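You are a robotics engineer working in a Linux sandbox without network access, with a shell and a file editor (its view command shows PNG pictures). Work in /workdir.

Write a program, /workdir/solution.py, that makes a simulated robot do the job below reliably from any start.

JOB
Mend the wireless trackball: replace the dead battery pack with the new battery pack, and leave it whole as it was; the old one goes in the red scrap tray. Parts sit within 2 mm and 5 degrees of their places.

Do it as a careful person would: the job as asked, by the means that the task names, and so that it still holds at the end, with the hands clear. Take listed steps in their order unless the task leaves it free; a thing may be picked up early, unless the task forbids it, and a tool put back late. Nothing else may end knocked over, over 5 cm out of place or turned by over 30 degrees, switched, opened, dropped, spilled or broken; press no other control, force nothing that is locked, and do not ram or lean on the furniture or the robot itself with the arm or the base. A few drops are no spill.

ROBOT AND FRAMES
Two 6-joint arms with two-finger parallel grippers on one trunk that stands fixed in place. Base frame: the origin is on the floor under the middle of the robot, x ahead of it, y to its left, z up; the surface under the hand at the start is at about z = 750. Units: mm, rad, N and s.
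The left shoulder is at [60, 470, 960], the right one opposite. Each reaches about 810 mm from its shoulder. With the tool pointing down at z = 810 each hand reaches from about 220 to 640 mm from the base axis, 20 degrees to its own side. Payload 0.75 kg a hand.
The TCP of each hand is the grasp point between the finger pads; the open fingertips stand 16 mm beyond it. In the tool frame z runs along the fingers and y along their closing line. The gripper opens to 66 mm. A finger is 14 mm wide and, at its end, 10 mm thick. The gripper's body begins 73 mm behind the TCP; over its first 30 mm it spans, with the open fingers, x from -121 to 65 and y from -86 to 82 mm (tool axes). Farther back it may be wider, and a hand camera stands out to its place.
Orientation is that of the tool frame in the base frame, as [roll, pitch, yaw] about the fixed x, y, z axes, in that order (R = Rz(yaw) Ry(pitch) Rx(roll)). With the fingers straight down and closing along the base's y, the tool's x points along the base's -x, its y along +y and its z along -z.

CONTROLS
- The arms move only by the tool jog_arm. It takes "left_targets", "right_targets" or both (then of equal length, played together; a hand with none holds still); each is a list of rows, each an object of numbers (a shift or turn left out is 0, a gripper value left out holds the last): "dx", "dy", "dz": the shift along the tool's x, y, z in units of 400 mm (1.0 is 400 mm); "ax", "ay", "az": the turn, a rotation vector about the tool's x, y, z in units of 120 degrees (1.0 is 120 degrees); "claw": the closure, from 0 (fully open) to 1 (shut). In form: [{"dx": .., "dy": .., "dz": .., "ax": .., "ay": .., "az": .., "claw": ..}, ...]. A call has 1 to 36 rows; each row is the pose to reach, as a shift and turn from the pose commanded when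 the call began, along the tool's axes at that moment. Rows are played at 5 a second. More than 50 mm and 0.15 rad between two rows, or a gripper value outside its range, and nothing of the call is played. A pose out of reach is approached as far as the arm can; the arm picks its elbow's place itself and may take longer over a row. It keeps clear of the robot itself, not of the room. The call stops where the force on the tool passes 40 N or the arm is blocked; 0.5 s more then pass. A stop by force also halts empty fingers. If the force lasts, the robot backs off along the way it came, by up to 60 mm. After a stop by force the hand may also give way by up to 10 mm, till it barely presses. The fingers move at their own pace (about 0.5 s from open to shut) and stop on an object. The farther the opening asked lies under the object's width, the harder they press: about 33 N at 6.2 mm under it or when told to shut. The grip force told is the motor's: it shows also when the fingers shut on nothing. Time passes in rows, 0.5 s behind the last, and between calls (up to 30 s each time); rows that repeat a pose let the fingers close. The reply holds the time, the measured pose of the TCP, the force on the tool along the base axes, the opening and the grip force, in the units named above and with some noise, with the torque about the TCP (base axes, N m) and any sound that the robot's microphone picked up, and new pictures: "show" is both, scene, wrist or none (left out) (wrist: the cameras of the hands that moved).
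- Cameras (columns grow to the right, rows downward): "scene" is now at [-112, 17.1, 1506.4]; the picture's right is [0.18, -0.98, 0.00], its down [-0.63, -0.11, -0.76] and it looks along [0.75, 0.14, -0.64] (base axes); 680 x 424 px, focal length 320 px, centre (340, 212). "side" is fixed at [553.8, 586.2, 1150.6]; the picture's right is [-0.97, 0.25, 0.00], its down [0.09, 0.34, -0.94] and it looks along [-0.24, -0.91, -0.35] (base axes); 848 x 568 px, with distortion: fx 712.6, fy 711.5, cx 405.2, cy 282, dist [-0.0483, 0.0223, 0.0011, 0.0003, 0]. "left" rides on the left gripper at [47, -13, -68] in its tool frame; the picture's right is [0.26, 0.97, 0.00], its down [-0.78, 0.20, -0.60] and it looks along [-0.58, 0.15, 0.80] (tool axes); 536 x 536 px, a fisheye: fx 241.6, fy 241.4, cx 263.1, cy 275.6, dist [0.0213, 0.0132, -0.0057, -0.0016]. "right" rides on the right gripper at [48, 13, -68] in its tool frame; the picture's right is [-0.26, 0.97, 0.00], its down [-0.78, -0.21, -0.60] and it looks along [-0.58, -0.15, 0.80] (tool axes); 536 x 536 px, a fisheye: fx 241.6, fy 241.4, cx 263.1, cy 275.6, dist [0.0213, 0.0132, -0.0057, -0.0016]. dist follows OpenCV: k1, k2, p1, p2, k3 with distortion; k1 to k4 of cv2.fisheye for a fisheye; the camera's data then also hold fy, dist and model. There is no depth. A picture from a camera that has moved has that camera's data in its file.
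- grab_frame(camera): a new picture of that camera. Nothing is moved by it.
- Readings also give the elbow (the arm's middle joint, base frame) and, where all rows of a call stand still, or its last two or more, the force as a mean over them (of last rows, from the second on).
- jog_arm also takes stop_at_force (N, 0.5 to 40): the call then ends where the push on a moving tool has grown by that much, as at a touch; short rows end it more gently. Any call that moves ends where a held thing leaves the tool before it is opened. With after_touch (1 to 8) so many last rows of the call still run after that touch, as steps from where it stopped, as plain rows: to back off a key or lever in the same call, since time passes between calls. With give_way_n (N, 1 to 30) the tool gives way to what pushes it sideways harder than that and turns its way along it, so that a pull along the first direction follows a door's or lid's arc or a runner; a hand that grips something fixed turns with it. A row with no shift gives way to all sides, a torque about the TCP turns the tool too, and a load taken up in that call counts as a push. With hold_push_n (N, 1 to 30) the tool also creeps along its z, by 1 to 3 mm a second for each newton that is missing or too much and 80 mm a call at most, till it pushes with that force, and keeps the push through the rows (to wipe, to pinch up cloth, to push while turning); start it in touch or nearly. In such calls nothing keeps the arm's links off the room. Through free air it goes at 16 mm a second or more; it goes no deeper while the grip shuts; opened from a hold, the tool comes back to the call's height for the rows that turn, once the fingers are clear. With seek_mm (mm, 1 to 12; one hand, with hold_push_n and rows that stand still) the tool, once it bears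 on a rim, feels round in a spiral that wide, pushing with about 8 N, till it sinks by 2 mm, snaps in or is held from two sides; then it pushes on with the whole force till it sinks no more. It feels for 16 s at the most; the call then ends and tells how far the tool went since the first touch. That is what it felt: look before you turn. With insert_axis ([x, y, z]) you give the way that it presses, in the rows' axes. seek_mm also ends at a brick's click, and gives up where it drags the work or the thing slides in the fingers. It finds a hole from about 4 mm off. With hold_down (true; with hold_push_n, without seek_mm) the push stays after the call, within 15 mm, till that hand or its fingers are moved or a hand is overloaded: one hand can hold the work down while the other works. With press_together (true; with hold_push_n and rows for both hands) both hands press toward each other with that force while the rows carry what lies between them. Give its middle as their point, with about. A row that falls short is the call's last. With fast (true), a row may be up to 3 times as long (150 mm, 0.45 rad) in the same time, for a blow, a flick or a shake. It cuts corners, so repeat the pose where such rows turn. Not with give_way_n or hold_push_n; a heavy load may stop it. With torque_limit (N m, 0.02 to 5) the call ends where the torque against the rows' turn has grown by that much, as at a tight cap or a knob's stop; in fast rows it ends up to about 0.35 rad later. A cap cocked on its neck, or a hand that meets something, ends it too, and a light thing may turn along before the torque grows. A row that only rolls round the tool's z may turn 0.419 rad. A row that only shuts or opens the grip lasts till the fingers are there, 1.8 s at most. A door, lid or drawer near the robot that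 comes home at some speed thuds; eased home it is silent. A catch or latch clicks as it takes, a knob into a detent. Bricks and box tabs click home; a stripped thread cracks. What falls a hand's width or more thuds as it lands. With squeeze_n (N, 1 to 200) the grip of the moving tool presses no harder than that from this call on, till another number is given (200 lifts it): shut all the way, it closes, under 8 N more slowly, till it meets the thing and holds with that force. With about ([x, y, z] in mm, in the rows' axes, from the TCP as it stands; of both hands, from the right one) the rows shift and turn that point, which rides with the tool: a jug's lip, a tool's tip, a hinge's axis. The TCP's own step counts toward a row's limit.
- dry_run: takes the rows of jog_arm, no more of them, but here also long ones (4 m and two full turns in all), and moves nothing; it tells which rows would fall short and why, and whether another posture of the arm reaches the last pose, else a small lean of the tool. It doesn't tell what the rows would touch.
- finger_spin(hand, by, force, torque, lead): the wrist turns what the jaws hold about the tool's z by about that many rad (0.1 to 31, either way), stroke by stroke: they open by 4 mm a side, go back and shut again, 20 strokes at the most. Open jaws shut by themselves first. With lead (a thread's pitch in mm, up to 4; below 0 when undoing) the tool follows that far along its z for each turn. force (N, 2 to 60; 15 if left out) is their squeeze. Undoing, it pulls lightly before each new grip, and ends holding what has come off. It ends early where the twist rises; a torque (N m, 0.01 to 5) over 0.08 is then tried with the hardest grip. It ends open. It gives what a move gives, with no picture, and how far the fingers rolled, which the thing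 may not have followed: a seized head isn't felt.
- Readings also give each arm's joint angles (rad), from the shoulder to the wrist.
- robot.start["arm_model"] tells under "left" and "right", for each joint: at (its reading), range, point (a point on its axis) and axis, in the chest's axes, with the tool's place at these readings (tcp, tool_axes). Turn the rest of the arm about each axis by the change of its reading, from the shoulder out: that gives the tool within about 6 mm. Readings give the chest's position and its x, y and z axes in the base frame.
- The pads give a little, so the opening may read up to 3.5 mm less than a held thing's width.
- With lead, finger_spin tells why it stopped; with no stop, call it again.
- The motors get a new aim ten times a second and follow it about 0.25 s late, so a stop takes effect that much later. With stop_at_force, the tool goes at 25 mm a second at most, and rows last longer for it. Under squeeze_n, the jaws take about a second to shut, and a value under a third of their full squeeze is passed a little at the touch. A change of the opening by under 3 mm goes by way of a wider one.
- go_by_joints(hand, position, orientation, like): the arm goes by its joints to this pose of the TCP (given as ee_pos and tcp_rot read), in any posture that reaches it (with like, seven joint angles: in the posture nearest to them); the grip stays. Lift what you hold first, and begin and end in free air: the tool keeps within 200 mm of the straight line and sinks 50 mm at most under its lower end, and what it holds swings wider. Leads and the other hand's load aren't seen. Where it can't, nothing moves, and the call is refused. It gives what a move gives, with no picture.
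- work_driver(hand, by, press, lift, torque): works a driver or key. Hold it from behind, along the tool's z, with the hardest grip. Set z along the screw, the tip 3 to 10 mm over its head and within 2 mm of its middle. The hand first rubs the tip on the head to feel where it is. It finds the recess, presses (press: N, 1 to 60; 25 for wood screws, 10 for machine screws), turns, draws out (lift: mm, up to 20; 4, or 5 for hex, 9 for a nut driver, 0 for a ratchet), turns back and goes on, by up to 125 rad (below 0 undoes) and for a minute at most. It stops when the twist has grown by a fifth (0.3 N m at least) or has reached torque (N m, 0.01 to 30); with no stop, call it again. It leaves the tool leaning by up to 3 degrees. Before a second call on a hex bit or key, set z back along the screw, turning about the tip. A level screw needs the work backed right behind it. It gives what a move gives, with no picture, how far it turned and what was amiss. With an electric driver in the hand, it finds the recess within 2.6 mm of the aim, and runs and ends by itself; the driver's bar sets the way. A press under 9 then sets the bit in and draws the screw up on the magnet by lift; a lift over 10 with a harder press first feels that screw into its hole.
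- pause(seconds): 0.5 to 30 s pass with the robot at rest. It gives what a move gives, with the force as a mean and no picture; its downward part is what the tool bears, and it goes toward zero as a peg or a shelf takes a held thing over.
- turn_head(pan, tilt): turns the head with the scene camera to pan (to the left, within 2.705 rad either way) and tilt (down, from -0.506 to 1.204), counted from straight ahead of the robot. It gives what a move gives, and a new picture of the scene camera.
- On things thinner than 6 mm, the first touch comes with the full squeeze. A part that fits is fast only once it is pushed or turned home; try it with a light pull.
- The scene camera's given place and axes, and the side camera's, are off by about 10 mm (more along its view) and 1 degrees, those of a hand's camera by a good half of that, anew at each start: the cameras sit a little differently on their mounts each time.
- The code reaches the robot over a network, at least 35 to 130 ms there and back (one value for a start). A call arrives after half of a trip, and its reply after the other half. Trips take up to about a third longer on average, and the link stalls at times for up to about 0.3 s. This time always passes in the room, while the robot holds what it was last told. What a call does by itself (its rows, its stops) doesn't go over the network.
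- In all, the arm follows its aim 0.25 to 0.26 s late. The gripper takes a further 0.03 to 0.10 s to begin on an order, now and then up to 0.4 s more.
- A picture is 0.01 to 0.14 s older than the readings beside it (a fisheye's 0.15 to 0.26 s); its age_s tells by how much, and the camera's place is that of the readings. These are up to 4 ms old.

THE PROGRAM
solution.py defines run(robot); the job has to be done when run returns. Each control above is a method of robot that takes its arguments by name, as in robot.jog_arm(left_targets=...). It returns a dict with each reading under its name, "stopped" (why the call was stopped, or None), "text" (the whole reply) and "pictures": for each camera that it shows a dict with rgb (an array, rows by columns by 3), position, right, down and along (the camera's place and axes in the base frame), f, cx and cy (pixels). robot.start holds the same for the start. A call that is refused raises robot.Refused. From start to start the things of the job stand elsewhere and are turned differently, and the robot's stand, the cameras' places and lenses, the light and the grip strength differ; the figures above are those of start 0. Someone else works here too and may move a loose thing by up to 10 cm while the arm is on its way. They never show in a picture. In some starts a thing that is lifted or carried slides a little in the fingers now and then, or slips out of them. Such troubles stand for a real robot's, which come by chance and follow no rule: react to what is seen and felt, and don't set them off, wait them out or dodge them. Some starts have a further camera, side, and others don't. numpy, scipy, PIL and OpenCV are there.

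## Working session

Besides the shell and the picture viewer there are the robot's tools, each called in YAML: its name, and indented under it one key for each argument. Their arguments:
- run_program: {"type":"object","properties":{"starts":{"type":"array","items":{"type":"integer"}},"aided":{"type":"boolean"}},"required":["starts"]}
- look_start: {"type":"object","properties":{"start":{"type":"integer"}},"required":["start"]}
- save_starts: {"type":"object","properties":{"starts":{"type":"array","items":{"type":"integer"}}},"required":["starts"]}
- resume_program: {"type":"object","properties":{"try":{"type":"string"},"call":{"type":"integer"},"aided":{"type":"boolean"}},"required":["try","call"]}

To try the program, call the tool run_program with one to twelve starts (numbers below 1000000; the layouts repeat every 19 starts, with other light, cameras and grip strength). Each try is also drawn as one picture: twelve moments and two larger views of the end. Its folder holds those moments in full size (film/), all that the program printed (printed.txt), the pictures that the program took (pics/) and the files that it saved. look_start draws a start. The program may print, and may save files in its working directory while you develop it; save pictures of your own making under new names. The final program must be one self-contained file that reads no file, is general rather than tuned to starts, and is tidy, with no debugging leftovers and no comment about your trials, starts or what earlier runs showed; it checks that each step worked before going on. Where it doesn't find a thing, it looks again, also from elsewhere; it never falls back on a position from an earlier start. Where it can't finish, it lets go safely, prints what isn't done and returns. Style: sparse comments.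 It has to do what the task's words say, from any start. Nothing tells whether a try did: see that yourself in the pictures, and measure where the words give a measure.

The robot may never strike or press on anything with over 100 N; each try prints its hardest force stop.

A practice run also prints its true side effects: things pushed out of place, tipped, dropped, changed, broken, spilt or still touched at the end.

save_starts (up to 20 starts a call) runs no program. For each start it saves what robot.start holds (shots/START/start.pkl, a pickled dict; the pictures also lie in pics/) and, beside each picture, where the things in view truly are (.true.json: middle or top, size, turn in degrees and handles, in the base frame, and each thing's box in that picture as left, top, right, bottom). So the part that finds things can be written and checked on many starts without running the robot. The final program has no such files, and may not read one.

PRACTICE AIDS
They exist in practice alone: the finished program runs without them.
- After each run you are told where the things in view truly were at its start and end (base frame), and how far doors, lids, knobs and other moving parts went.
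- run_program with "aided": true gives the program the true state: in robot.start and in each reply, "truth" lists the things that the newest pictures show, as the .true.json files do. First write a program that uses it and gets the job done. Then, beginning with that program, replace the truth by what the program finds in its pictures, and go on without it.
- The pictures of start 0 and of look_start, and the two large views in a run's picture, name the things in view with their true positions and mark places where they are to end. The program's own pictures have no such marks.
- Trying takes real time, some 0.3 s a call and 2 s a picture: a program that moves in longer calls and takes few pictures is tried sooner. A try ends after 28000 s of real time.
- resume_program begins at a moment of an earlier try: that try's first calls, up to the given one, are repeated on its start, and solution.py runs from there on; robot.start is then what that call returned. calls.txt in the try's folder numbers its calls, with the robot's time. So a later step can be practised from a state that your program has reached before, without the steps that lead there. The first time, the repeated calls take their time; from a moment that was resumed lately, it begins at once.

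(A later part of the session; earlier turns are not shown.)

run_program:
  starts: [1012,1013,1014,1015,1016,1017,1018,1019,1020,1021,1022,1023]

```text
start 1012: the program ran to its end; ended at 423 s after 283 calls; force stops 0; side effects: none; picture: runs/041_start1012/film.png
truly, at the start (base frame, mm): wireless trackball middle [481.0, -56.0, 772.0], turned -88.0 degrees; new battery pack middle [518.0, 12.0, 757.0], turned -159.0 degrees; palm cover middle [450.0, -58.0, 775.0], turned -88.0 degrees; red scrap tray top [440.0, -185.0, 754.0], turned -90.0 degrees; scrap tray middle [440.0, -185.0, 760.0], turned -90.0 degrees; instruction card middle [473.0, -332.0, 751.0], turned -94.0 degrees; sponge middle [618.0, 225.0, 766.0]; cross screwdriver middle [625.0, -315.0, 765.0], turned -76.0 degrees; mug middle [660.0, 95.0, 797.0], turned -150.0 degrees; lid middle [720.0, -5.0, 960.0], turned -90.0 degrees; game case middle [700.0, -136.0, 785.0], turned -101.0 degrees; water bottle middle [720.0, -5.0, 856.0], turned -90.0 degrees; game case middle [700.0, -133.0, 771.0], turned -84.0 degrees
truly, at the end (base frame, mm): wireless trackball middle [480.0, -63.0, 772.0], turned -88.0 degrees; new battery pack middle [456.0, -64.0, 765.0], turned -88.0 degrees; palm cover middle [449.0, -64.0, 775.0], turned -89.0 degrees; dead battery pack middle [441.0, -184.0, 761.0], turned 1.0 degrees; red scrap tray top [440.0, -185.0, 754.0], turned -90.0 degrees; instruction card middle [473.0, -332.0, 751.0], turned -94.0 degrees; scrap tray middle [440.0, -185.0, 760.0], turned -90.0 degrees; cross screwdriver middle [625.0, -315.0, 765.0], turned -76.0 degrees
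truly, parts that move: top pedestal drawer slides from 0 (shut) to 455 (open) mm: 0 at the start, 0 to 0 on the way, 0 at the end; print button slides from 0 (shut) to 2 (open) mm: -0 at the start, -0 to -0 on the way, -0 at the end; red game controller right stick turns from -22 (shut) to 22 (open) degrees: 0 at the start, 0 to 0 on the way, 0 at the end; label printer lid turns from 0 (shut) to 105 (open) degrees: -0 at the start, -0 to -0 on the way, -0 at the end; red game controller button 2 slides from 0 (shut) to 2 (open) mm: -0 at the start, -0 to -0 on the way, -0 at the end; red game controller button 3 slides from 0 (shut) to 2 (open) mm: -0 at the start, -0 to -0 on the way, -0 at the end; red game controller button 4 slides from 0 (shut) to 2 (open) mm: -0 at the start, -0 to -0 on the way, -0 at the end
Done.

start 1013: the program ran to its end; ended at 373 s after 257 calls; force stops 0; side effects: none; picture: runs/041_start1013/film.png
truly, at the start (base frame, mm): wireless trackball middle [395.0, 40.0, 772.0], turned -93.0 degrees; new battery pack middle [322.0, 136.0, 757.0], turned -139.0 degrees; palm cover middle [364.0, 41.0, 775.0], turned -93.0 degrees; red scrap tray top [332.0, -86.0, 754.0], turned -21.0 degrees; scrap tray middle [332.0, -86.0, 760.0], turned -21.0 degrees; instruction card middle [359.0, -254.0, 751.0], turned -91.0 degrees; sponge middle [518.0, 275.0, 766.0]; lid middle [620.0, 45.0, 960.0], turned -90.0 degrees; mug middle [560.0, 145.0, 797.0], turned -150.0 degrees; cross screwdriver middle [525.0, -265.0, 765.0], turned -76.0 degrees; print button middle [632.0, 254.0, 803.0], slid to -0.0 (shut 0.0, open 2.0); game case middle [600.0, -86.0, 785.0], turned -101.0 degrees; water bottle middle [620.0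, 45.0, 856.0], turned -90.0 degrees; red game controller right stick middle [571.0, 419.0, 801.0], turned to 0.0 degrees (shut -22.0, open 22.0); game case middle [600.0, -83.0, 771.0], turned -84.0 degrees; game case middle [600.0, -80.0, 757.0], turned -95.0 degrees
truly, at the end (base frame, mm): wireless trackball middle [398.0, 41.0, 772.0], turned -95.0 degrees; new battery pack middle [374.0, 43.0, 765.0], turned -95.0 degrees; palm cover middle [367.0, 44.0, 775.0], turned -94.0 degrees; dead battery pack middle [332.0, -87.0, 761.0], turned -177.0 degrees; red scrap tray top [332.0, -86.0, 754.0], turned -21.0 degrees; instruction card middle [359.0, -254.0, 751.0], turned -91.0 degrees; sponge middle [518.0, 275.0, 766.0]; red game controller right stick middle [571.0, 419.0, 801.0], turned to 0.0 degrees (shut -22.0, open 22.0); red game controller middle [557.0, 445.0, 771.0], turned -90.0 degrees; cross screwdriver middle [525.0, -265.0, 765.0], turned -76.0 degrees; red game controller left stick middle [594.0, 497.0, 796.0], turned to 0.0 degrees (shut -22.0, open 22.0); scrap tray middle [332.0, -86.0, 760.0], turned -21.0 degrees; marker pen middle [525.0, 610.0, 759.0], turned -102.0 degrees; red game controller right trigger button middle [612.0, 396.0, 760.0], slid to -0.0 (shut 0.0, open 4.0); print button middle [632.0, 254.0, 803.0], slid to -0.0 (shut 0.0, open 2.0); mug middle [560.0, 145.0, 797.0], turned -150.0 degrees
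truly, parts that move: print button slides from 0 (shut) to 2 (open) mm: -0 at the start, -0 to -0 on the way, -0 at the end; red game controller right stick turns from -22 (shut) to 22 (open) degrees: 0 at the start, 0 to 0 on the way, 0 at the end; label printer lid turns from 0 (shut) to 105 (open) degrees: -0 at the start, -0 to -0 on the way, -0 at the end; red game controller left stick turns from -22 (shut) to 22 (open) degrees: 0 at the start, 0 to 0 on the way, 0 at the end; red game controller direction pad slides from 0 (shut) to 2 (open) mm: -0 at the start, -0 to -0 on the way, -0 at the end; red game controller right trigger button slides from 0 (shut) to 4 (open) mm: -0 at the start, -0 to -0 on the way, -0 at the end; screen cleaner spray bottle trigger turns from 0 (shut) to 20 (open) degrees: -0 at the start, -0 to -0 on the way, -0 at the end; red game controller button 2 slides from 0 (shut) to 2 (open) mm: -0 at the start, -0 to -0 on the way, -0 at the end
Done.

start 1014: the program ran to its end; ended at 441 s after 289 calls; force stops 0; side effects: none; picture: runs/041_start1014/film.png
truly, at the start (base frame, mm): wireless trackball middle [378.0, -26.0, 772.0], turned -116.0 degrees; new battery pack middle [398.0, 65.0, 757.0], turned 44.0 degrees; palm cover middle [351.0, -13.0, 775.0], turned -116.0 degrees; red scrap tray top [355.0, -184.0, 754.0], turned -40.0 degrees; sponge middle [518.0, 175.0, 766.0]; mug middle [560.0, 45.0, 797.0], turned -150.0 degrees; lid middle [620.0, -55.0, 960.0], turned -90.0 degrees; scrap tray middle [355.0, -184.0, 760.0], turned -40.0 degrees; print button middle [632.0, 154.0, 803.0], slid to -0.0 (shut 0.0, open 2.0); water bottle middle [620.0, -55.0, 856.0], turned -90.0 degrees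; red game controller right stick middle [571.0, 319.0, 801.0], turned to 0.0 degrees (shut -22.0, open 22.0); instruction card middle [354.0, -373.0, 751.0], turned -102.0 degrees; red game controller middle [557.0, 345.0, 771.0], turned -90.0 degrees; red game controller direction pad middle [570.0, 371.0, 794.0], slid to -0.0 (shut 0.0, open 2.0); label printer lid middle [709.0, 180.0, 833.0], turned to -0.0 degrees (shut 0.0, open 105.0); label printer middle [673.0, 180.0, 788.0], turned -90.0 degrees
truly, at the end (base frame, mm): wireless trackball middle [375.0, -30.0, 772.0], turned -117.0 degrees; new battery pack middle [354.0, -19.0, 765.0], turned -116.0 degrees; palm cover middle [348.0, -16.0, 775.0], turned -117.0 degrees; dead battery pack middle [356.0, -185.0, 761.0], turned 17.0 degrees; red scrap tray top [355.0, -184.0, 754.0], turned -40.0 degrees; instruction card middle [354.0, -373.0, 751.0], turned -102.0 degrees; scrap tray middle [355.0, -184.0, 760.0], turned -40.0 degrees; cross screwdriver middle [525.0, -365.0, 765.0], turned -76.0 degrees; red game controller direction pad middle [570.0, 371.0, 794.0], slid to -0.0 (shut 0.0, open 2.0); red game controller right stick middle [571.0, 319.0, 801.0], turned to 0.0 degrees (shut -22.0, open 22.0); marker pen middle [525.0, 510.0, 759.0], turned -102.0 degrees; red game controller middle [557.0, 345.0, 771.0], turned -90.0 degrees; red game controller left stick middle [594.0, 397.0, 796.0], turned to 0.0 degrees (shut -22.0, open 22.0); sponge middle [518.0, 175.0, 766.0]; duplicator power switch middle [614.0, 551.0, 810.0], turned to -9.0 degrees (shut -9.0, open 9.0)
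truly, parts that move: print button slides from 0 (shut) to 2 (open) mm: -0 at the start, -0 to -0 on the way, -0 at the end; red game controller right stick turns from -22 (shut) to 22 (open) degrees: 0 at the start, 0 to 0 on the way, 0 at the end; red game controller direction pad slides from 0 (shut) to 2 (open) mm: -0 at the start, -0 to -0 on the way, -0 at the end; label printer lid turns from 0 (shut) to 105 (open) degrees: -0 at the start, -0 to -0 on the way, -0 at the end; red game controller left stick turns from -22 (shut) to 22 (open) degrees: 0 at the start, 0 to 0 on the way, 0 at the end; clone button slides from 0 (shut) to 2 (open) mm: -0 at the start, -0 to -0 on the way, -0 at the end; duplicator power switch turns from -9 (shut) to 9 (open) degrees: -9 at the start, -9 to -9 on the way, -9 at the end; red game controller button 3 slides from 0 (shut) to 2 (open) mm: -0 at the start, -0 to -0 on the way, -0 at the end
While fitting the new pack: the left arm was stopped: stopped in row 8 (left hand): the held thing left the tool; the commanded pose is now the measured one
While fitting the new pack: the new pack is not where it was
Done.

start 1015: the program ran to its end; ended at 383 s after 249 calls; force stops 0; side effects: none; picture: runs/041_start1015/film.png
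truly, at the start (base frame, mm): wireless trackball middle [439.0, -1.0, 772.0], turned -91.0 degrees; new battery pack middle [467.0, 143.0, 757.0], turned 2.0 degrees; palm cover middle [409.0, 0.0, 775.0], turned -91.0 degrees; red scrap tray top [390.0, -135.0, 754.0], turned -90.0 degrees; scrap tray middle [390.0, -135.0, 760.0], turned -90.0 degrees; instruction card middle [389.0, -301.0, 751.0], turned -92.0 degrees; cross screwdriver middle [575.0, -265.0, 765.0], turned -76.0 degrees; lid middle [670.0, 45.0, 960.0], turned -90.0 degrees; sponge middle [568.0, 275.0, 766.0]; mug middle [610.0, 145.0, 797.0], turned -150.0 degrees; game case middle [650.0, -86.0, 785.0], turned -101.0 degrees; game case middle [650.0, -83.0, 771.0], turned -84.0 degrees; water bottle middle [670.0, 45.0, 856.0], turned -90.0 degrees; game case middle [650.0, -80.0, 757.0], turned -95.0 degrees
truly, at the end (base frame, mm): wireless trackball middle [442.0, -1.0, 772.0], turned -93.0 degrees; new battery pack middle [418.0, 0.0, 765.0], turned -93.0 degrees; palm cover middle [411.0, 1.0, 775.0], turned -93.0 degrees; dead battery pack middle [391.0, -134.0, 761.0], turned 1.0 degrees; red scrap tray top [390.0, -135.0, 754.0], turned -90.0 degrees; instruction card middle [389.0, -301.0, 751.0], turned -92.0 degrees; scrap tray middle [390.0, -135.0, 760.0], turned -90.0 degrees; sponge middle [568.0, 275.0, 766.0]; red game controller right stick middle [621.0, 419.0, 801.0], turned to 0.0 degrees (shut -22.0, open 22.0); cross screwdriver middle [575.0, -265.0, 765.0], turned -76.0 degrees; red game controller middle [607.0, 445.0, 771.0], turned -90.0 degrees
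truly, parts that move: red game controller right stick turns from -22 (shut) to 22 (open) degrees: 0 at the start, 0 to 0 on the way, 0 at the end; red game controller left stick turns from -22 (shut) to 22 (open) degrees: 0 at the start, 0 to 0 on the way, 0 at the end; red game controller direction pad slides from 0 (shut) to 2 (open) mm: -0 at the start, -0 to -0 on the way, -0 at the end; top pedestal drawer slides from 0 (shut) to 455 (open) mm: 0 at the start, 0 to 0 on the way, 0 at the end; print button slides from 0 (shut) to 2 (open) mm: -0 at the start, -0 to -0 on the way, -0 at the end; red game controller button 2 slides from 0 (shut) to 2 (open) mm: -0 at the start, -0 to -0 on the way, -0 at the end; red game controller button 3 slides from 0 (shut) to 2 (open) mm: -0 at the start, -0 to -0 on the way, -0 at the end; red game controller button 1 slides from 0 (shut) to 2 (open) mm: -0 at the start, -0 to -0 on the way, -0 at the end
Done.

start 1016: the program ran to its end; ended at 414 s after 292 calls; force stops 0; side effects: none; picture: runs/041_start1016/film.png
truly, at the start (base frame, mm): wireless trackball middle [411.0, -33.0, 772.0], turned -100.0 degrees; new battery pack middle [349.0, 63.0, 757.0], turned -125.0 degrees; palm cover middle [381.0, -27.0, 775.0], turned -100.0 degrees; red scrap tray top [390.0, -135.0, 754.0], turned -90.0 degrees; scrap tray middle [390.0, -135.0, 760.0], turned -90.0 degrees; instruction card middle [402.0, -293.0, 751.0], turned -95.0 degrees; lid middle [670.0, 45.0, 960.0], turned -90.0 degrees; mug middle [610.0, 145.0, 797.0], turned -150.0 degrees
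truly, at the end (base frame, mm): wireless trackball middle [411.0, -36.0, 772.0], turned -96.0 degrees; new battery pack middle [388.0, -33.0, 765.0], turned -96.0 degrees; palm cover middle [381.0, -33.0, 775.0], turned -96.0 degrees; dead battery pack middle [390.0, -135.0, 761.0], turned -5.0 degrees; red scrap tray top [390.0, -135.0, 754.0], turned -90.0 degrees; instruction card middle [402.0, -293.0, 751.0], turned -95.0 degrees; scrap tray middle [390.0, -135.0, 760.0], turned -90.0 degrees; sponge middle [568.0, 275.0, 766.0]; red game controller right stick middle [621.0, 419.0, 801.0], turned to 0.0 degrees (shut -22.0, open 22.0); cross screwdriver middle [575.0, -265.0, 765.0], turned -76.0 degrees; red game controller middle [607.0, 445.0, 771.0], turned -90.0 degrees; red game controller left stick middle [644.0, 497.0, 796.0], turned to 0.0 degrees (shut -22.0, open 22.0); marker pen middle [575.0, 610.0, 759.0], turned -102.0 degrees
truly, parts that move: red game controller right stick turns from -22 (shut) to 22 (open) degrees: 0 at the start, 0 to 0 on the way, 0 at the end; red game controller direction pad slides from 0 (shut) to 2 (open) mm: -0 at the start, -0 to -0 on the way, -0 at the end; red game controller left stick turns from -22 (shut) to 22 (open) degrees: 0 at the start, 0 to 0 on the way, 0 at the end; top pedestal drawer slides from 0 (shut) to 455 (open) mm: 0 at the start, 0 to 0 on the way, 0 at the end; print button slides from 0 (shut) to 2 (open) mm: -0 at the start, -0 to -0 on the way, -0 at the end; red game controller button 2 slides from 0 (shut) to 2 (open) mm: -0 at the start, -0 to -0 on the way, -0 at the end; label printer lid turns from 0 (shut) to 105 (open) degrees: -0 at the start, -0 to -0 on the way, -0 at the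 end; red game controller button 3 slides from 0 (shut) to 2 (open) mm: -0 at the start, -0 to -0 on the way, -0 at the end
Done.

start 1017: the program ran to its end; ended at 412 s after 269 calls; force stops 0; side effects: none; picture: runs/041_start1017/film.png
truly, at the start (base frame, mm): wireless trackball middle [346.0, -65.0, 772.0], turned -131.0 degrees; new battery pack middle [231.0, -43.0, 757.0], turned -88.0 degrees; palm cover middle [323.0, -45.0, 775.0], turned -131.0 degrees; red scrap tray top [290.0, -185.0, 754.0], turned -90.0 degrees; lid middle [570.0, -5.0, 960.0], turned -90.0 degrees; mug middle [510.0, 95.0, 797.0], turned -150.0 degrees; water bottle middle [570.0, -5.0, 856.0], turned -90.0 degrees; sponge middle [468.0, 225.0, 766.0]; instruction card middle [327.0, -317.0, 751.0], turned -91.0 degrees; cross screwdriver middle [475.0, -315.0, 765.0], turned -76.0 degrees; print button middle [582.0, 204.0, 803.0], slid to -0.0 (shut 0.0, open 2.0); scrap tray middle [290.0, -185.0, 760.0], turned -90.0 degrees; game case middle [550.0, -136.0, 785.0], turned -101.0 degrees; game case middle [550.0, -133.0, 771.0], turned -84.0 degrees; game case middle [550.0, -130.0, 757.0], turned -95.0 degrees; red game controller button 3 middle [530.0, 343.0, 791.0], slid to -0.0 (shut 0.0, open 2.0)
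truly, at the end (base frame, mm): wireless trackball middle [354.0, -60.0, 772.0], turned -137.0 degrees; new battery pack middle [337.0, -42.0, 765.0], turned -136.0 degrees; palm cover middle [332.0, -37.0, 775.0], turned -137.0 degrees; dead battery pack middle [288.0, -184.0, 761.0], turned 48.0 degrees; red scrap tray top [290.0, -185.0, 754.0], turned -90.0 degrees; instruction card middle [327.0, -317.0, 751.0], turned -91.0 degrees; scrap tray middle [290.0, -185.0, 760.0], turned -90.0 degrees; red game controller right stick middle [521.0, 369.0, 801.0], turned to 0.0 degrees (shut -22.0, open 22.0); cross screwdriver middle [475.0, -315.0, 765.0], turned -76.0 degrees; red game controller middle [507.0, 395.0, 771.0], turned -90.0 degrees; red game controller left stick middle [544.0, 447.0, 796.0], turned to 0.0 degrees (shut -22.0, open 22.0); marker pen middle [475.0, 560.0, 759.0], turned -102.0 degrees; sponge middle [468.0, 225.0, 766.0]; drive duplicator middle [600.0, 550.0, 779.0], turned -90.0 degrees; solid state drive middle [500.0, 685.0, 753.0], turned -104.0 degrees; game case middle [550.0, -136.0, 785.0], turned -101.0 degrees
truly, parts that move: print button slides from 0 (shut) to 2 (open) mm: -0 at the start, -0 to -0 on the way, -0 at the end; red game controller button 3 slides from 0 (shut) to 2 (open) mm: -0 at the start, -0 to -0 on the way, -0 at the end; red game controller right stick turns from -22 (shut) to 22 (open) degrees: 0 at the start, 0 to 0 on the way, 0 at the end; red game controller direction pad slides from 0 (shut) to 2 (open) mm: -0 at the start, -0 to -0 on the way, -0 at the end; red game controller left stick turns from -22 (shut) to 22 (open) degrees: 0 at the start, 0 to 0 on the way, 0 at the end; red game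 controller button 4 slides from 0 (shut) to 2 (open) mm: -0 at the start, -0 to -0 on the way, -0 at the end; clone button slides from 0 (shut) to 2 (open) mm: -0 at the start, -0 to -0 on the way, -0 at the end; red game controller left shoulder button slides from 0 (shut) to 2 (open) mm: -0 at the start, -0 to -0 on the way, -0 at the end
While fitting the new pack: the new pack is not where it was
Done.

start 1018: the program ran to its end; ended at 370 s after 248 calls; force stops 0; side effects: none; picture: runs/041_start1018/film.png
truly, at the start (base frame, mm): wireless trackball middle [326.0, -31.0, 772.0], turned -54.0 degrees; new battery pack middle [303.0, 225.0, 757.0], turned -38.0 degrees; palm cover middle [301.0, -49.0, 775.0], turned -54.0 degrees; red scrap tray top [267.0, 99.0, 754.0], turned 3.0 degrees; sponge middle [518.0, 275.0, 766.0]; mug middle [560.0, 145.0, 797.0], turned -150.0 degrees; instruction card middle [349.0, -232.0, 751.0], turned -110.0 degrees; lid middle [620.0, 45.0, 960.0], turned -90.0 degrees; print button middle [632.0, 254.0, 803.0], slid to -0.0 (shut 0.0, open 2.0); red game controller right stick middle [571.0, 419.0, 801.0], turned to 0.0 degrees (shut -22.0, open 22.0); scrap tray middle [267.0, 99.0, 760.0], turned 3.0 degrees; water bottle middle [620.0, 45.0, 856.0], turned -90.0 degrees; cross screwdriver middle [525.0, -265.0, 765.0], turned -76.0 degrees; label printer lid middle [709.0, 280.0, 833.0], turned to -0.0 degrees (shut 0.0, open 105.0); label printer middle [673.0, 280.0, 788.0], turned -90.0 degrees; red game controller middle [557.0, 445.0, 771.0], turned -90.0 degrees
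truly, at the end (base frame, mm): wireless trackball middle [330.0, -31.0, 772.0], turned -57.0 degrees; new battery pack middle [310.0, -44.0, 765.0], turned -57.0 degrees; palm cover middle [304.0, -48.0, 775.0], turned -56.0 degrees; dead battery pack middle [266.0, 99.0, 761.0], turned 125.0 degrees; red scrap tray top [267.0, 99.0, 754.0], turned 3.0 degrees; instruction card middle [349.0, -232.0, 751.0], turned -110.0 degrees; sponge middle [518.0, 275.0, 766.0]; red game controller right stick middle [571.0, 419.0, 801.0], turned to 0.0 degrees (shut -22.0, open 22.0); cross screwdriver middle [525.0, -265.0, 765.0], turned -76.0 degrees; scrap tray middle [267.0, 99.0, 760.0], turned 3.0 degrees; red game controller direction pad middle [570.0, 471.0, 794.0], slid to -0.0 (shut 0.0, open 2.0); red game controller middle [557.0, 445.0, 771.0], turned -90.0 degrees; red game controller left stick middle [594.0, 497.0, 796.0], turned to 0.0 degrees (shut -22.0, open 22.0); marker pen middle [525.0, 610.0, 759.0], turned -102.0 degrees
truly, parts that move: print button slides from 0 (shut) to 2 (open) mm: -0 at the start, -0 to -0 on the way, -0 at the end; red game controller right stick turns from -22 (shut) to 22 (open) degrees: 0 at the start, 0 to 0 on the way, 0 at the end; label printer lid turns from 0 (shut) to 105 (open) degrees: -0 at the start, -0 to -0 on the way, -0 at the end; red game controller direction pad slides from 0 (shut) to 2 (open) mm: -0 at the start, -0 to -0 on the way, -0 at the end; red game controller left stick turns from -22 (shut) to 22 (open) degrees: 0 at the start, 0 to 0 on the way, 0 at the end; clone button slides from 0 (shut) to 2 (open) mm: -0 at the start, -0 to -0 on the way, -0 at the end; red game controller button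 3 slides from 0 (shut) to 2 (open) mm: -0 at the start, -0 to -0 on the way, -0 at the end; red game controller button 2 slides from 0 (shut) to 2 (open) mm: -0 at the start, -0 to -0 on the way, -0 at the end
Done.

start 1019: the program ran to its end; ended at 400 s after 263 calls; force stops 0; side effects: none; picture: runs/041_start1019/film.png
truly, at the start (base frame, mm): wireless trackball middle [297.0, 78.0, 772.0], turned -96.0 degrees; new battery pack middle [413.0, -62.0, 757.0], turned 47.0 degrees; palm cover middle [266.0, 81.0, 775.0], turned -96.0 degrees; red scrap tray top [290.0, -135.0, 754.0], turned -90.0 degrees; lid middle [570.0, 45.0, 960.0], turned -90.0 degrees; mug middle [510.0, 145.0, 797.0], turned -150.0 degrees; scrap tray middle [290.0, -135.0, 760.0], turned -90.0 degrees; sponge middle [468.0, 275.0, 766.0]; water bottle middle [570.0, 45.0, 856.0], turned -90.0 degrees; instruction card middle [308.0, -302.0, 751.0], turned -89.0 degrees; cross screwdriver middle [475.0, -265.0, 765.0], turned -76.0 degrees; print button middle [582.0, 254.0, 803.0], slid to -0.0 (shut 0.0, open 2.0); game case middle [550.0, -86.0, 785.0], turned -101.0 degrees; game case middle [550.0, -83.0, 771.0], turned -84.0 degrees; game case middle [550.0, -80.0, 757.0], turned -95.0 degrees; red game controller right stick middle [521.0, 419.0, 801.0], turned to 0.0 degrees (shut -22.0, open 22.0)
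truly, at the end (base frame, mm): wireless trackball middle [302.0, 83.0, 772.0], turned -96.0 degrees; new battery pack middle [278.0, 86.0, 765.0], turned -96.0 degrees; palm cover middle [271.0, 86.0, 775.0], turned -95.0 degrees; dead battery pack middle [293.0, -139.0, 761.0], turned 178.0 degrees; red scrap tray top [290.0, -135.0, 754.0], turned -90.0 degrees; instruction card middle [308.0, -302.0, 751.0], turned -89.0 degrees; red game controller right stick middle [521.0, 419.0, 801.0], turned to 0.0 degrees (shut -22.0, open 22.0); sponge middle [468.0, 275.0, 766.0]; red game controller middle [507.0, 445.0, 771.0], turned -90.0 degrees; cross screwdriver middle [475.0, -265.0, 765.0], turned -76.0 degrees; red game controller left stick middle [544.0, 497.0, 796.0], turned to 0.0 degrees (shut -22.0, open 22.0); scrap tray middle [290.0, -135.0, 760.0], turned -90.0 degrees; marker pen middle [475.0, 610.0, 759.0], turned -102.0 degrees; print button middle [582.0, 254.0, 803.0], slid to -0.0 (shut 0.0, open 2.0); mug middle [510.0, 145.0, 797.0], turned -150.0 degrees; label printer middle [623.0, 280.0, 788.0], turned -90.0 degrees
truly, parts that move: print button slides from 0 (shut) to 2 (open) mm: -0 at the start, -0 to -0 on the way, -0 at the end; red game controller right stick turns from -22 (shut) to 22 (open) degrees: 0 at the start, 0 to 0 on the way, 0 at the end; label printer lid turns from 0 (shut) to 105 (open) degrees: -0 at the start, -0 to -0 on the way, -0 at the end; red game controller direction pad slides from 0 (shut) to 2 (open) mm: -0 at the start, -0 to -0 on the way, -0 at the end; red game controller left stick turns from -22 (shut) to 22 (open) degrees: 0 at the start, 0 to 0 on the way, 0 at the end; clone button slides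 from 0 (shut) to 2 (open) mm: -0 at the start, -0 to -0 on the way, -0 at the end; duplicator power switch turns from -9 (shut) to 9 (open) degrees: -9 at the start, -9 to -9 on the way, -9 at the end; red game controller button 3 slides from 0 (shut) to 2 (open) mm: -0 at the start, -0 to -0 on the way, -0 at the end
Done.

start 1020: the program ran to its end; ended at 411 s after 275 calls; force stops 0; side effects: none; picture: runs/041_start1020/film.png
truly, at the start (base frame, mm): wireless trackball middle [406.0, -59.0, 772.0], turned -104.0 degrees; new battery pack middle [269.0, -28.0, 757.0], turned 163.0 degrees; palm cover middle [376.0, -52.0, 775.0], turned -104.0 degrees; red scrap tray top [340.0, -185.0, 754.0], turned -90.0 degrees; mug middle [560.0, 95.0, 797.0], turned -150.0 degrees; lid middle [620.0, -5.0, 960.0], turned -90.0 degrees; sponge middle [518.0, 225.0, 766.0]; water bottle middle [620.0, -5.0, 856.0], turned -90.0 degrees; print button middle [632.0, 204.0, 803.0], slid to -0.0 (shut 0.0, open 2.0); scrap tray middle [340.0, -185.0, 760.0], turned -90.0 degrees; red game controller right stick middle [571.0, 369.0, 801.0], turned to 0.0 degrees (shut -22.0, open 22.0); label printer lid middle [709.0, 230.0, 833.0], turned to -0.0 degrees (shut 0.0, open 105.0); label printer middle [673.0, 230.0, 788.0], turned -90.0 degrees; instruction card middle [363.0, -328.0, 751.0], turned -95.0 degrees; game case middle [600.0, -136.0, 785.0], turned -101.0 degrees; red game controller middle [557.0, 395.0, 771.0], turned -90.0 degrees
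truly, at the end (base frame, mm): wireless trackball middle [528.0, 1.0, 766.0], turned -39.0 degrees; new battery pack middle [543.0, 20.0, 763.0], turned -39.0 degrees; palm cover middle [459.0, -139.0, 764.0], turned -90.0 degrees; dead battery pack middle [340.0, -183.0, 761.0], turned 27.0 degrees; red scrap tray top [340.0, -185.0, 754.0], turned -90.0 degrees; instruction card middle [363.0, -328.0, 751.0], turned -95.0 degrees; scrap tray middle [340.0, -185.0, 760.0], turned -90.0 degrees; cross screwdriver middle [525.0, -315.0, 765.0], turned -76.0 degrees; red game controller right stick middle [571.0, 369.0, 801.0], turned to 0.0 degrees (shut -22.0, open 22.0); red game controller middle [557.0, 395.0, 771.0], turned -90.0 degrees; sponge middle [518.0, 225.0, 766.0]; marker pen middle [525.0, 560.0, 759.0], turned -102.0 degrees
truly, parts that move: print button slides from 0 (shut) to 2 (open) mm: -0 at the start, -0 to -0 on the way, -0 at the end; red game controller right stick turns from -22 (shut) to 22 (open) degrees: 0 at the start, 0 to 0 on the way, 0 at the end; label printer lid turns from 0 (shut) to 105 (open) degrees: -0 at the start, -0 to -0 on the way, -0 at the end; red game controller direction pad slides from 0 (shut) to 2 (open) mm: -0 at the start, -0 to -0 on the way, -0 at the end; red game controller left stick turns from -22 (shut) to 22 (open) degrees: 0 at the start, 0 to 0 on the way, 0 at the end; clone button slides from 0 (shut) to 2 (open) mm: -0 at the start, -0 to -0 on the way, -0 at the end; red game controller button 2 slides from 0 (shut) to 2 (open) mm: -0 at the start, -0 to -0 on the way, -0 at the end
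While fitting the new pack: the trackball is not to be seen
While fitting the new pack: the trackball is not to be seen
While fitting the new pack: the trackball is not to be seen
While leaving: the trackball is not to be seen
Not done: fitting the new pack, closing the cover, putting the trackball back, checking the cover

start 1021: the program ran to its end; ended at 406 s after 290 calls; force stops 0; side effects: none; picture: runs/041_start1021/film.png
truly, at the start (base frame, mm): wireless trackball middle [420.0, -36.0, 772.0], turned -96.0 degrees; new battery pack middle [431.0, 93.0, 757.0], turned -172.0 degrees; palm cover middle [390.0, -33.0, 775.0], turned -96.0 degrees; red scrap tray top [288.0, -97.0, 754.0], turned -177.0 degrees; scrap tray middle [288.0, -97.0, 760.0], turned -177.0 degrees; lid middle [620.0, -5.0, 960.0], turned -90.0 degrees; sponge middle [518.0, 225.0, 766.0]; instruction card middle [344.0, -358.0, 751.0], turned -90.0 degrees; mug middle [560.0, 95.0, 797.0], turned -150.0 degrees; game case middle [600.0, -136.0, 785.0], turned -101.0 degrees; cross screwdriver middle [525.0, -315.0, 765.0], turned -76.0 degrees; water bottle middle [620.0, -5.0, 856.0], turned -90.0 degrees; game case middle [600.0, -133.0, 771.0], turned -84.0 degrees; game case middle [600.0, -130.0, 757.0], turned -95.0 degrees; print button middle [632.0, 204.0, 803.0], slid to -0.0 (shut 0.0, open 2.0); red game controller right stick middle [571.0, 369.0, 801.0], turned to 0.0 degrees (shut -22.0, open 22.0)
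truly, at the end (base frame, mm): wireless trackball middle [418.0, -39.0, 772.0], turned -96.0 degrees; new battery pack middle [394.0, -37.0, 765.0], turned -96.0 degrees; palm cover middle [388.0, -36.0, 775.0], turned -97.0 degrees; dead battery pack middle [288.0, -98.0, 761.0], turned 29.0 degrees; red scrap tray top [288.0, -97.0, 754.0], turned -177.0 degrees; instruction card middle [344.0, -358.0, 751.0], turned -90.0 degrees; cross screwdriver middle [525.0, -315.0, 765.0], turned -76.0 degrees; red game controller right stick middle [571.0, 369.0, 801.0], turned to 0.0 degrees (shut -22.0, open 22.0); red game controller direction pad middle [569.0, 421.0, 794.0], slid to -0.0 (shut 0.0, open 2.0); scrap tray middle [288.0, -97.0, 760.0], turned -177.0 degrees; red game controller middle [557.0, 395.0, 771.0], turned -90.0 degrees; sponge middle [518.0, 225.0, 766.0]; marker pen middle [525.0, 560.0, 759.0], turned -102.0 degrees; red game controller left stick middle [594.0, 447.0, 796.0], turned to 0.0 degrees (shut -22.0, open 22.0)
truly, parts that move: print button slides from 0 (shut) to 2 (open) mm: -0 at the start, -0 to -0 on the way, -0 at the end; red game controller right stick turns from -22 (shut) to 22 (open) degrees: 0 at the start, 0 to 0 on the way, 0 at the end; red game controller direction pad slides from 0 (shut) to 2 (open) mm: -0 at the start, -0 to -0 on the way, -0 at the end; red game controller left stick turns from -22 (shut) to 22 (open) degrees: 0 at the start, 0 to 0 on the way, 0 at the end; duplicator power switch turns from -9 (shut) to 9 (open) degrees: -9 at the start, -9 to -9 on the way, -9 at the end; red game controller button 2 slides from 0 (shut) to 2 (open) mm: -0 at the start, -0 to -0 on the way, -0 at the end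; label printer lid turns from 0 (shut) to 105 (open) degrees: -0 at the start, -0 to -0 on the way, -0 at the end; red game controller button 1 slides from 0 (shut) to 2 (open) mm: -0 at the start, -0 to -0 on the way, -0 at the end
Done.

start 1022: the program ran to its end; ended at 387 s after 260 calls; force stops 0; side effects: none; picture: runs/041_start1022/film.png
truly, at the start (base frame, mm): wireless trackball middle [373.0, 33.0, 772.0], turned -110.0 degrees; new battery pack middle [305.0, 207.0, 757.0], turned 49.0 degrees; palm cover middle [345.0, 43.0, 775.0], turned -110.0 degrees; red scrap tray top [340.0, -135.0, 754.0], turned -90.0 degrees; scrap tray middle [340.0, -135.0, 760.0], turned -90.0 degrees; instruction card middle [344.0, -290.0, 751.0], turned -90.0 degrees; cross screwdriver middle [525.0, -265.0, 765.0], turned -76.0 degrees; game case middle [600.0, -86.0, 785.0], turned -101.0 degrees; lid middle [620.0, 45.0, 960.0], turned -90.0 degrees; game case middle [600.0, -83.0, 771.0], turned -84.0 degrees; sponge middle [518.0, 275.0, 766.0]; game case middle [600.0, -80.0, 757.0], turned -95.0 degrees; mug middle [560.0, 145.0, 797.0], turned -150.0 degrees; water bottle middle [620.0, 45.0, 856.0], turned -90.0 degrees; print button middle [632.0, 254.0, 803.0], slid to -0.0 (shut 0.0, open 2.0); red game controller button 2 middle [591.0, 382.0, 789.0], slid to -0.0 (shut 0.0, open 2.0)
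truly, at the end (base frame, mm): wireless trackball middle [382.0, 33.0, 772.0], turned -108.0 degrees; new battery pack middle [360.0, 41.0, 765.0], turned -108.0 degrees; palm cover middle [353.0, 43.0, 775.0], turned -108.0 degrees; dead battery pack middle [341.0, -133.0, 761.0], turned -1.0 degrees; red scrap tray top [340.0, -135.0, 754.0], turned -90.0 degrees; instruction card middle [344.0, -290.0, 751.0], turned -90.0 degrees; sponge middle [518.0, 275.0, 766.0]; scrap tray middle [340.0, -135.0, 760.0], turned -90.0 degrees; red game controller right stick middle [571.0, 419.0, 801.0], turned to 0.0 degrees (shut -22.0, open 22.0); cross screwdriver middle [525.0, -265.0, 765.0], turned -76.0 degrees; red game controller middle [557.0, 445.0, 771.0], turned -90.0 degrees; red game controller left stick middle [594.0, 497.0, 796.0], turned to 0.0 degrees (shut -22.0, open 22.0); marker pen middle [525.0, 610.0, 759.0], turned -102.0 degrees; print button middle [632.0, 254.0, 803.0], slid to -0.0 (shut 0.0, open 2.0); mug middle [560.0, 145.0, 797.0], turned -150.0 degrees
truly, parts that move: print button slides from 0 (shut) to 2 (open) mm: -0 at the start, -0 to -0 on the way, -0 at the end; red game controller button 2 slides from 0 (shut) to 2 (open) mm: -0 at the start, -0 to -0 on the way, -0 at the end; red game controller right stick turns from -22 (shut) to 22 (open) degrees: 0 at the start, 0 to 0 on the way, 0 at the end; red game controller button 1 slides from 0 (shut) to 2 (open) mm: -0 at the start, -0 to -0 on the way, -0 at the end; label printer lid turns from 0 (shut) to 105 (open) degrees: -0 at the start, -0 to -0 on the way, -0 at the end; red game controller right shoulder button slides from 0 (shut) to 2 (open) mm: -0 at the start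, -0 to -0 on the way, -0 at the end; red game controller right trigger button slides from 0 (shut) to 4 (open) mm: -0 at the start, -0 to -0 on the way, -0 at the end; red game controller left stick turns from -22 (shut) to 22 (open) degrees: 0 at the start, 0 to 0 on the way, 0 at the end
Done.

start 1023: the program ran to its end; ended at 366 s after 249 calls; force stops 0; side effects: none; picture: runs/041_start1023/film.png
truly, at the start (base frame, mm): wireless trackball middle [384.0, 119.0, 772.0], turned -38.0 degrees; new battery pack middle [323.0, 6.0, 757.0], turned 60.0 degrees; palm cover middle [365.0, 95.0, 775.0], turned -38.0 degrees; red scrap tray top [298.0, -100.0, 754.0], turned 10.0 degrees; scrap tray middle [298.0, -100.0, 760.0], turned 10.0 degrees; sponge middle [518.0, 225.0, 766.0]; lid middle [620.0, -5.0, 960.0], turned -90.0 degrees; mug middle [560.0, 95.0, 797.0], turned -150.0 degrees; instruction card middle [347.0, -282.0, 751.0], turned -81.0 degrees; print button middle [632.0, 204.0, 803.0], slid to -0.0 (shut 0.0, open 2.0); water bottle middle [620.0, -5.0, 856.0], turned -90.0 degrees; red game controller right stick middle [571.0, 369.0, 801.0], turned to 0.0 degrees (shut -22.0, open 22.0); game case middle [600.0, -136.0, 785.0], turned -101.0 degrees; red game controller middle [557.0, 395.0, 771.0], turned -90.0 degrees; game case middle [600.0, -133.0, 771.0], turned -84.0 degrees; red game controller direction pad middle [570.0, 421.0, 794.0], slid to -0.0 (shut 0.0, open 2.0)
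truly, at the end (base frame, mm): wireless trackball middle [380.0, 117.0, 772.0], turned -38.0 degrees; new battery pack middle [365.0, 99.0, 765.0], turned -38.0 degrees; palm cover middle [361.0, 93.0, 775.0], turned -37.0 degrees; dead battery pack middle [298.0, -101.0, 761.0], turned 179.0 degrees; red scrap tray top [298.0, -100.0, 754.0], turned 10.0 degrees; instruction card middle [347.0, -282.0, 751.0], turned -81.0 degrees; red game controller right stick middle [571.0, 369.0, 801.0], turned to 0.0 degrees (shut -22.0, open 22.0); cross screwdriver middle [525.0, -315.0, 765.0], turned -76.0 degrees; red game controller home button middle [580.0, 395.0, 791.0], slid to -0.0 (shut 0.0, open 2.0); red game controller middle [557.0, 395.0, 771.0], turned -90.0 degrees; red game controller button 3 middle [580.0, 343.0, 791.0], slid to -0.0 (shut 0.0, open 2.0); marker pen middle [525.0, 560.0, 759.0], turned -102.0 degrees; red game controller left stick middle [594.0, 447.0, 796.0], turned to 0.0 degrees (shut -22.0, open 22.0); sponge middle [518.0, 225.0, 766.0]; scrap tray middle [298.0, -100.0, 760.0], turned 10.0 degrees; red game controller button 4 middle [591.0, 354.0, 789.0], slid to -0.0 (shut 0.0, open 2.0)
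truly, parts that move: print button slides from 0 (shut) to 2 (open) mm: -0 at the start, -0 to -0 on the way, -0 at the end; red game controller right stick turns from -22 (shut) to 22 (open) degrees: 0 at the start, 0 to 0 on the way, 0 at the end; red game controller direction pad slides from 0 (shut) to 2 (open) mm: -0 at the start, -0 to -0 on the way, -0 at the end; red game controller left stick turns from -22 (shut) to 22 (open) degrees: 0 at the start, 0 to 0 on the way, 0 at the end; label printer lid turns from 0 (shut) to 105 (open) degrees: -0 at the start, -0 to -0 on the way, -0 at the end; red game controller button 3 slides from 0 (shut) to 2 (open) mm: -0 at the start, -0 to -0 on the way, -0 at the end; red game controller button 2 slides from 0 (shut) to 2 (open) mm: -0 at the start, -0 to -0 on the way, -0 at the end; red game controller button 4 slides from 0 (shut) to 2 (open) mm: -0 at the start, -0 to -0 on the way, -0 at the end
Done.
```

View /workdir/runs/041_start1020/film.png

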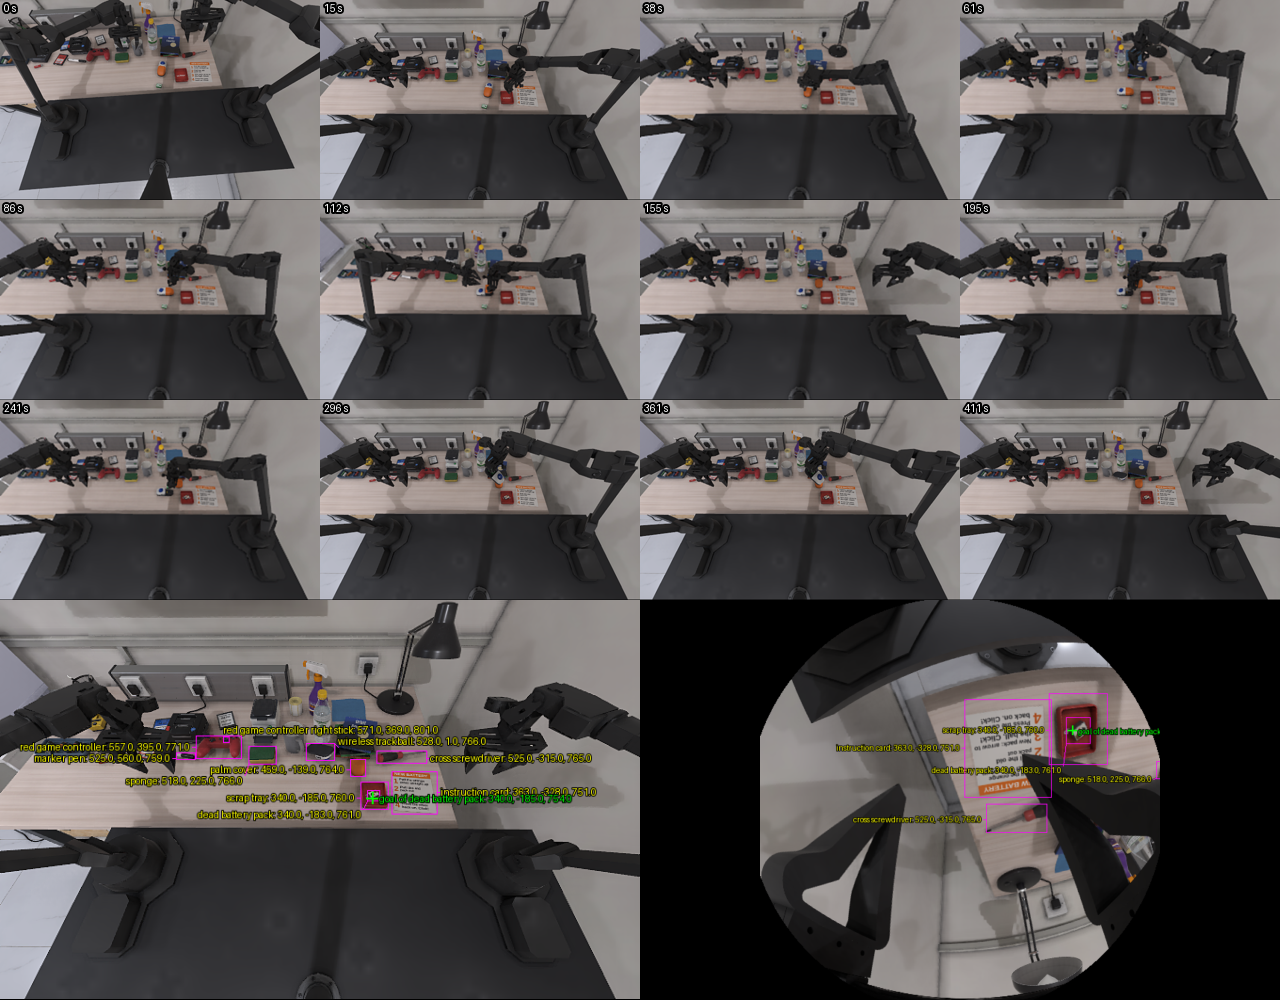

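```bash
cd /workdir; ls runs/041_start1020; ls runs/041_start1020/pics | wc -l; ls runs/041_start1020/film; cut -c1-200 runs/041_start1020/calls.txt | sed -n 150,215p
```

```text
calls.txt
film
film.png
pics
printed.txt
solution.py
236
00_0s.png
01_15s.png
02_38s.png
03_61s.png
04_86s.png
05_112s.png
06_155s.png
07_195s.png
08_241s.png
09_296s.png
10_361s.png
11_411s.png
150 235.1 s jog_arm
151 235.2 s grab_frame
152 240.9 s jog_arm
153 241.0 s grab_frame
154 241.1 s grab_frame
155 242.6 s jog_arm
156 242.7 s grab_frame
157 244.6 s jog_arm
158 244.7 s grab_frame
159 246.7 s jog_arm
160 246.8 s grab_frame
161 248.6 s jog_arm
162 248.6 s grab_frame
163 250.6 s jog_arm
164 250.7 s grab_frame
165 253.1 s jog_arm
166 254.1 s jog_arm
167 254.1 s grab_frame
168 255.9 s jog_arm
169 257.5 s jog_arm
170 257.6 s grab_frame
171 257.8 s grab_frame
172 259.5 s jog_arm
173 259.6 s grab_frame
174 261.5 s jog_arm
175 261.6 s grab_frame
176 263.5 s jog_arm
177 263.6 s grab_frame
178 265.4 s jog_arm
179 266.8 s jog_arm
180 268.0 s jog_arm
181 270.0 s jog_arm
182 272.0 s jog_arm
183 273.8 s jog_arm
184 275.2 s jog_arm
185 275.3 s grab_frame
186 277.1 s jog_arm
187 277.2 s grab_frame
188 279.3 s jog_arm
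189 279.4 s grab_frame
190 281.3 s jog_arm
191 282.7 s jog_arm
192 284.1 s jog_arm
193 285.8 s jog_arm
194 287.4 s jog_arm
195 287.4 s grab_frame
196 287.6 s grab_frame
197 289.1 s jog_arm
198 294.2 s jog_arm
199 294.2 s grab_frame
200 295.7 s turn_head
201 298.3 s jog_arm
202 298.4 s grab_frame
203 301.5 s jog_arm
204 301.6 s grab_frame
205 303.9 s jog_arm
206 304.0 s grab_frame
207 306.7 s jog_arm
208 306.8 s grab_frame
209 309.1 s jog_arm
210 309.1 s grab_frame
211 312.4 s jog_arm
212 312.5 s grab_frame
213 314.6 s jog_arm
214 314.7 s grab_frame
215 320.6 s jog_arm
```

```bash
cd /workdir; ls runs/041_start1020/pics | grep png | sed -n 66,95p | tr '\n' ' '; cat mont.py | head -30
```

```text
191_right.png 193_right.png 197_right.png 200_right.png 201_right.png 203_right.png 205_right.png 207_right.png 216_right.png 218_right.png 220_right.png 227_right.png 228_right.png 231_right.png 232_scene.png 234_right.png 236_right.png 238_right.png 240_right.png 242_right.png 245_right.png 247_right.png 249_right.png 250_right.png 252_right.png 253_scene.png 255_right.png 257_right.png 259_right.png 261_right.png import sys
from PIL import Image, ImageDraw
def mont(files,out,cols=3,crop=None,scale=1.0):
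    ims=[]
    for f in files:
        im=Image.open(f).convert('RGB') if isinstance(f,str) else Image.fromarray(f)
        if crop: im=im.crop(crop)
        if scale!=1: im=im.resize((int(im.width*scale),int(im.height*scale)),Image.BICUBIC)
        if isinstance(f,str): ImageDraw.Draw(im).text((3,3),f.split('/')[-1],fill=(255,255,0))
        ims.append(im)
    w=max(i.width for i in ims);h=max(i.height for i in ims)
    W=Image.new('RGB',(w*min(cols,len(ims)),h*((len(ims)+cols-1)//cols)))
    for j,im in enumerate(ims): W.paste(im,(j%cols*w,j//cols*h))
    W.save(out)
if __name__=='__main__':
    import argparse
    a=argparse.ArgumentParser();a.add_argument('f',nargs='+');a.add_argument('-o',default='v/a.png');a.add_argument('-c',type=int,default=3);a.add_argument('-s',type=float,default=1);a.add_argument('-k',default=None)
    a=a.parse_args();mont(a.f,a.o,a.c,tuple(map(int,a.k.split(','))) if a.k else None,a.s)
```

```bash
cd /workdir; cd runs/041_start1020/pics; ls | grep png | sed -n 52,74p | tr '\n' ' '; cd /workdir; python3 mont.py $(ls runs/041_start1020/pics/*.png | sed -n 58,73p) -c 4 -s 0.9 -k 90,60,450,420
```

```text
161_right.png 162_right.png 163_scene.png 165_right.png 167_right.png 169_right.png 171_right.png 174_right.png 179_right.png 182_right.png 183_right.png 185_right.png 187_right.png 189_right.png 191_right.png 193_right.png 197_right.png 200_right.png 201_right.png 203_right.png 205_right.png 207_right.png 216_right.png 
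```

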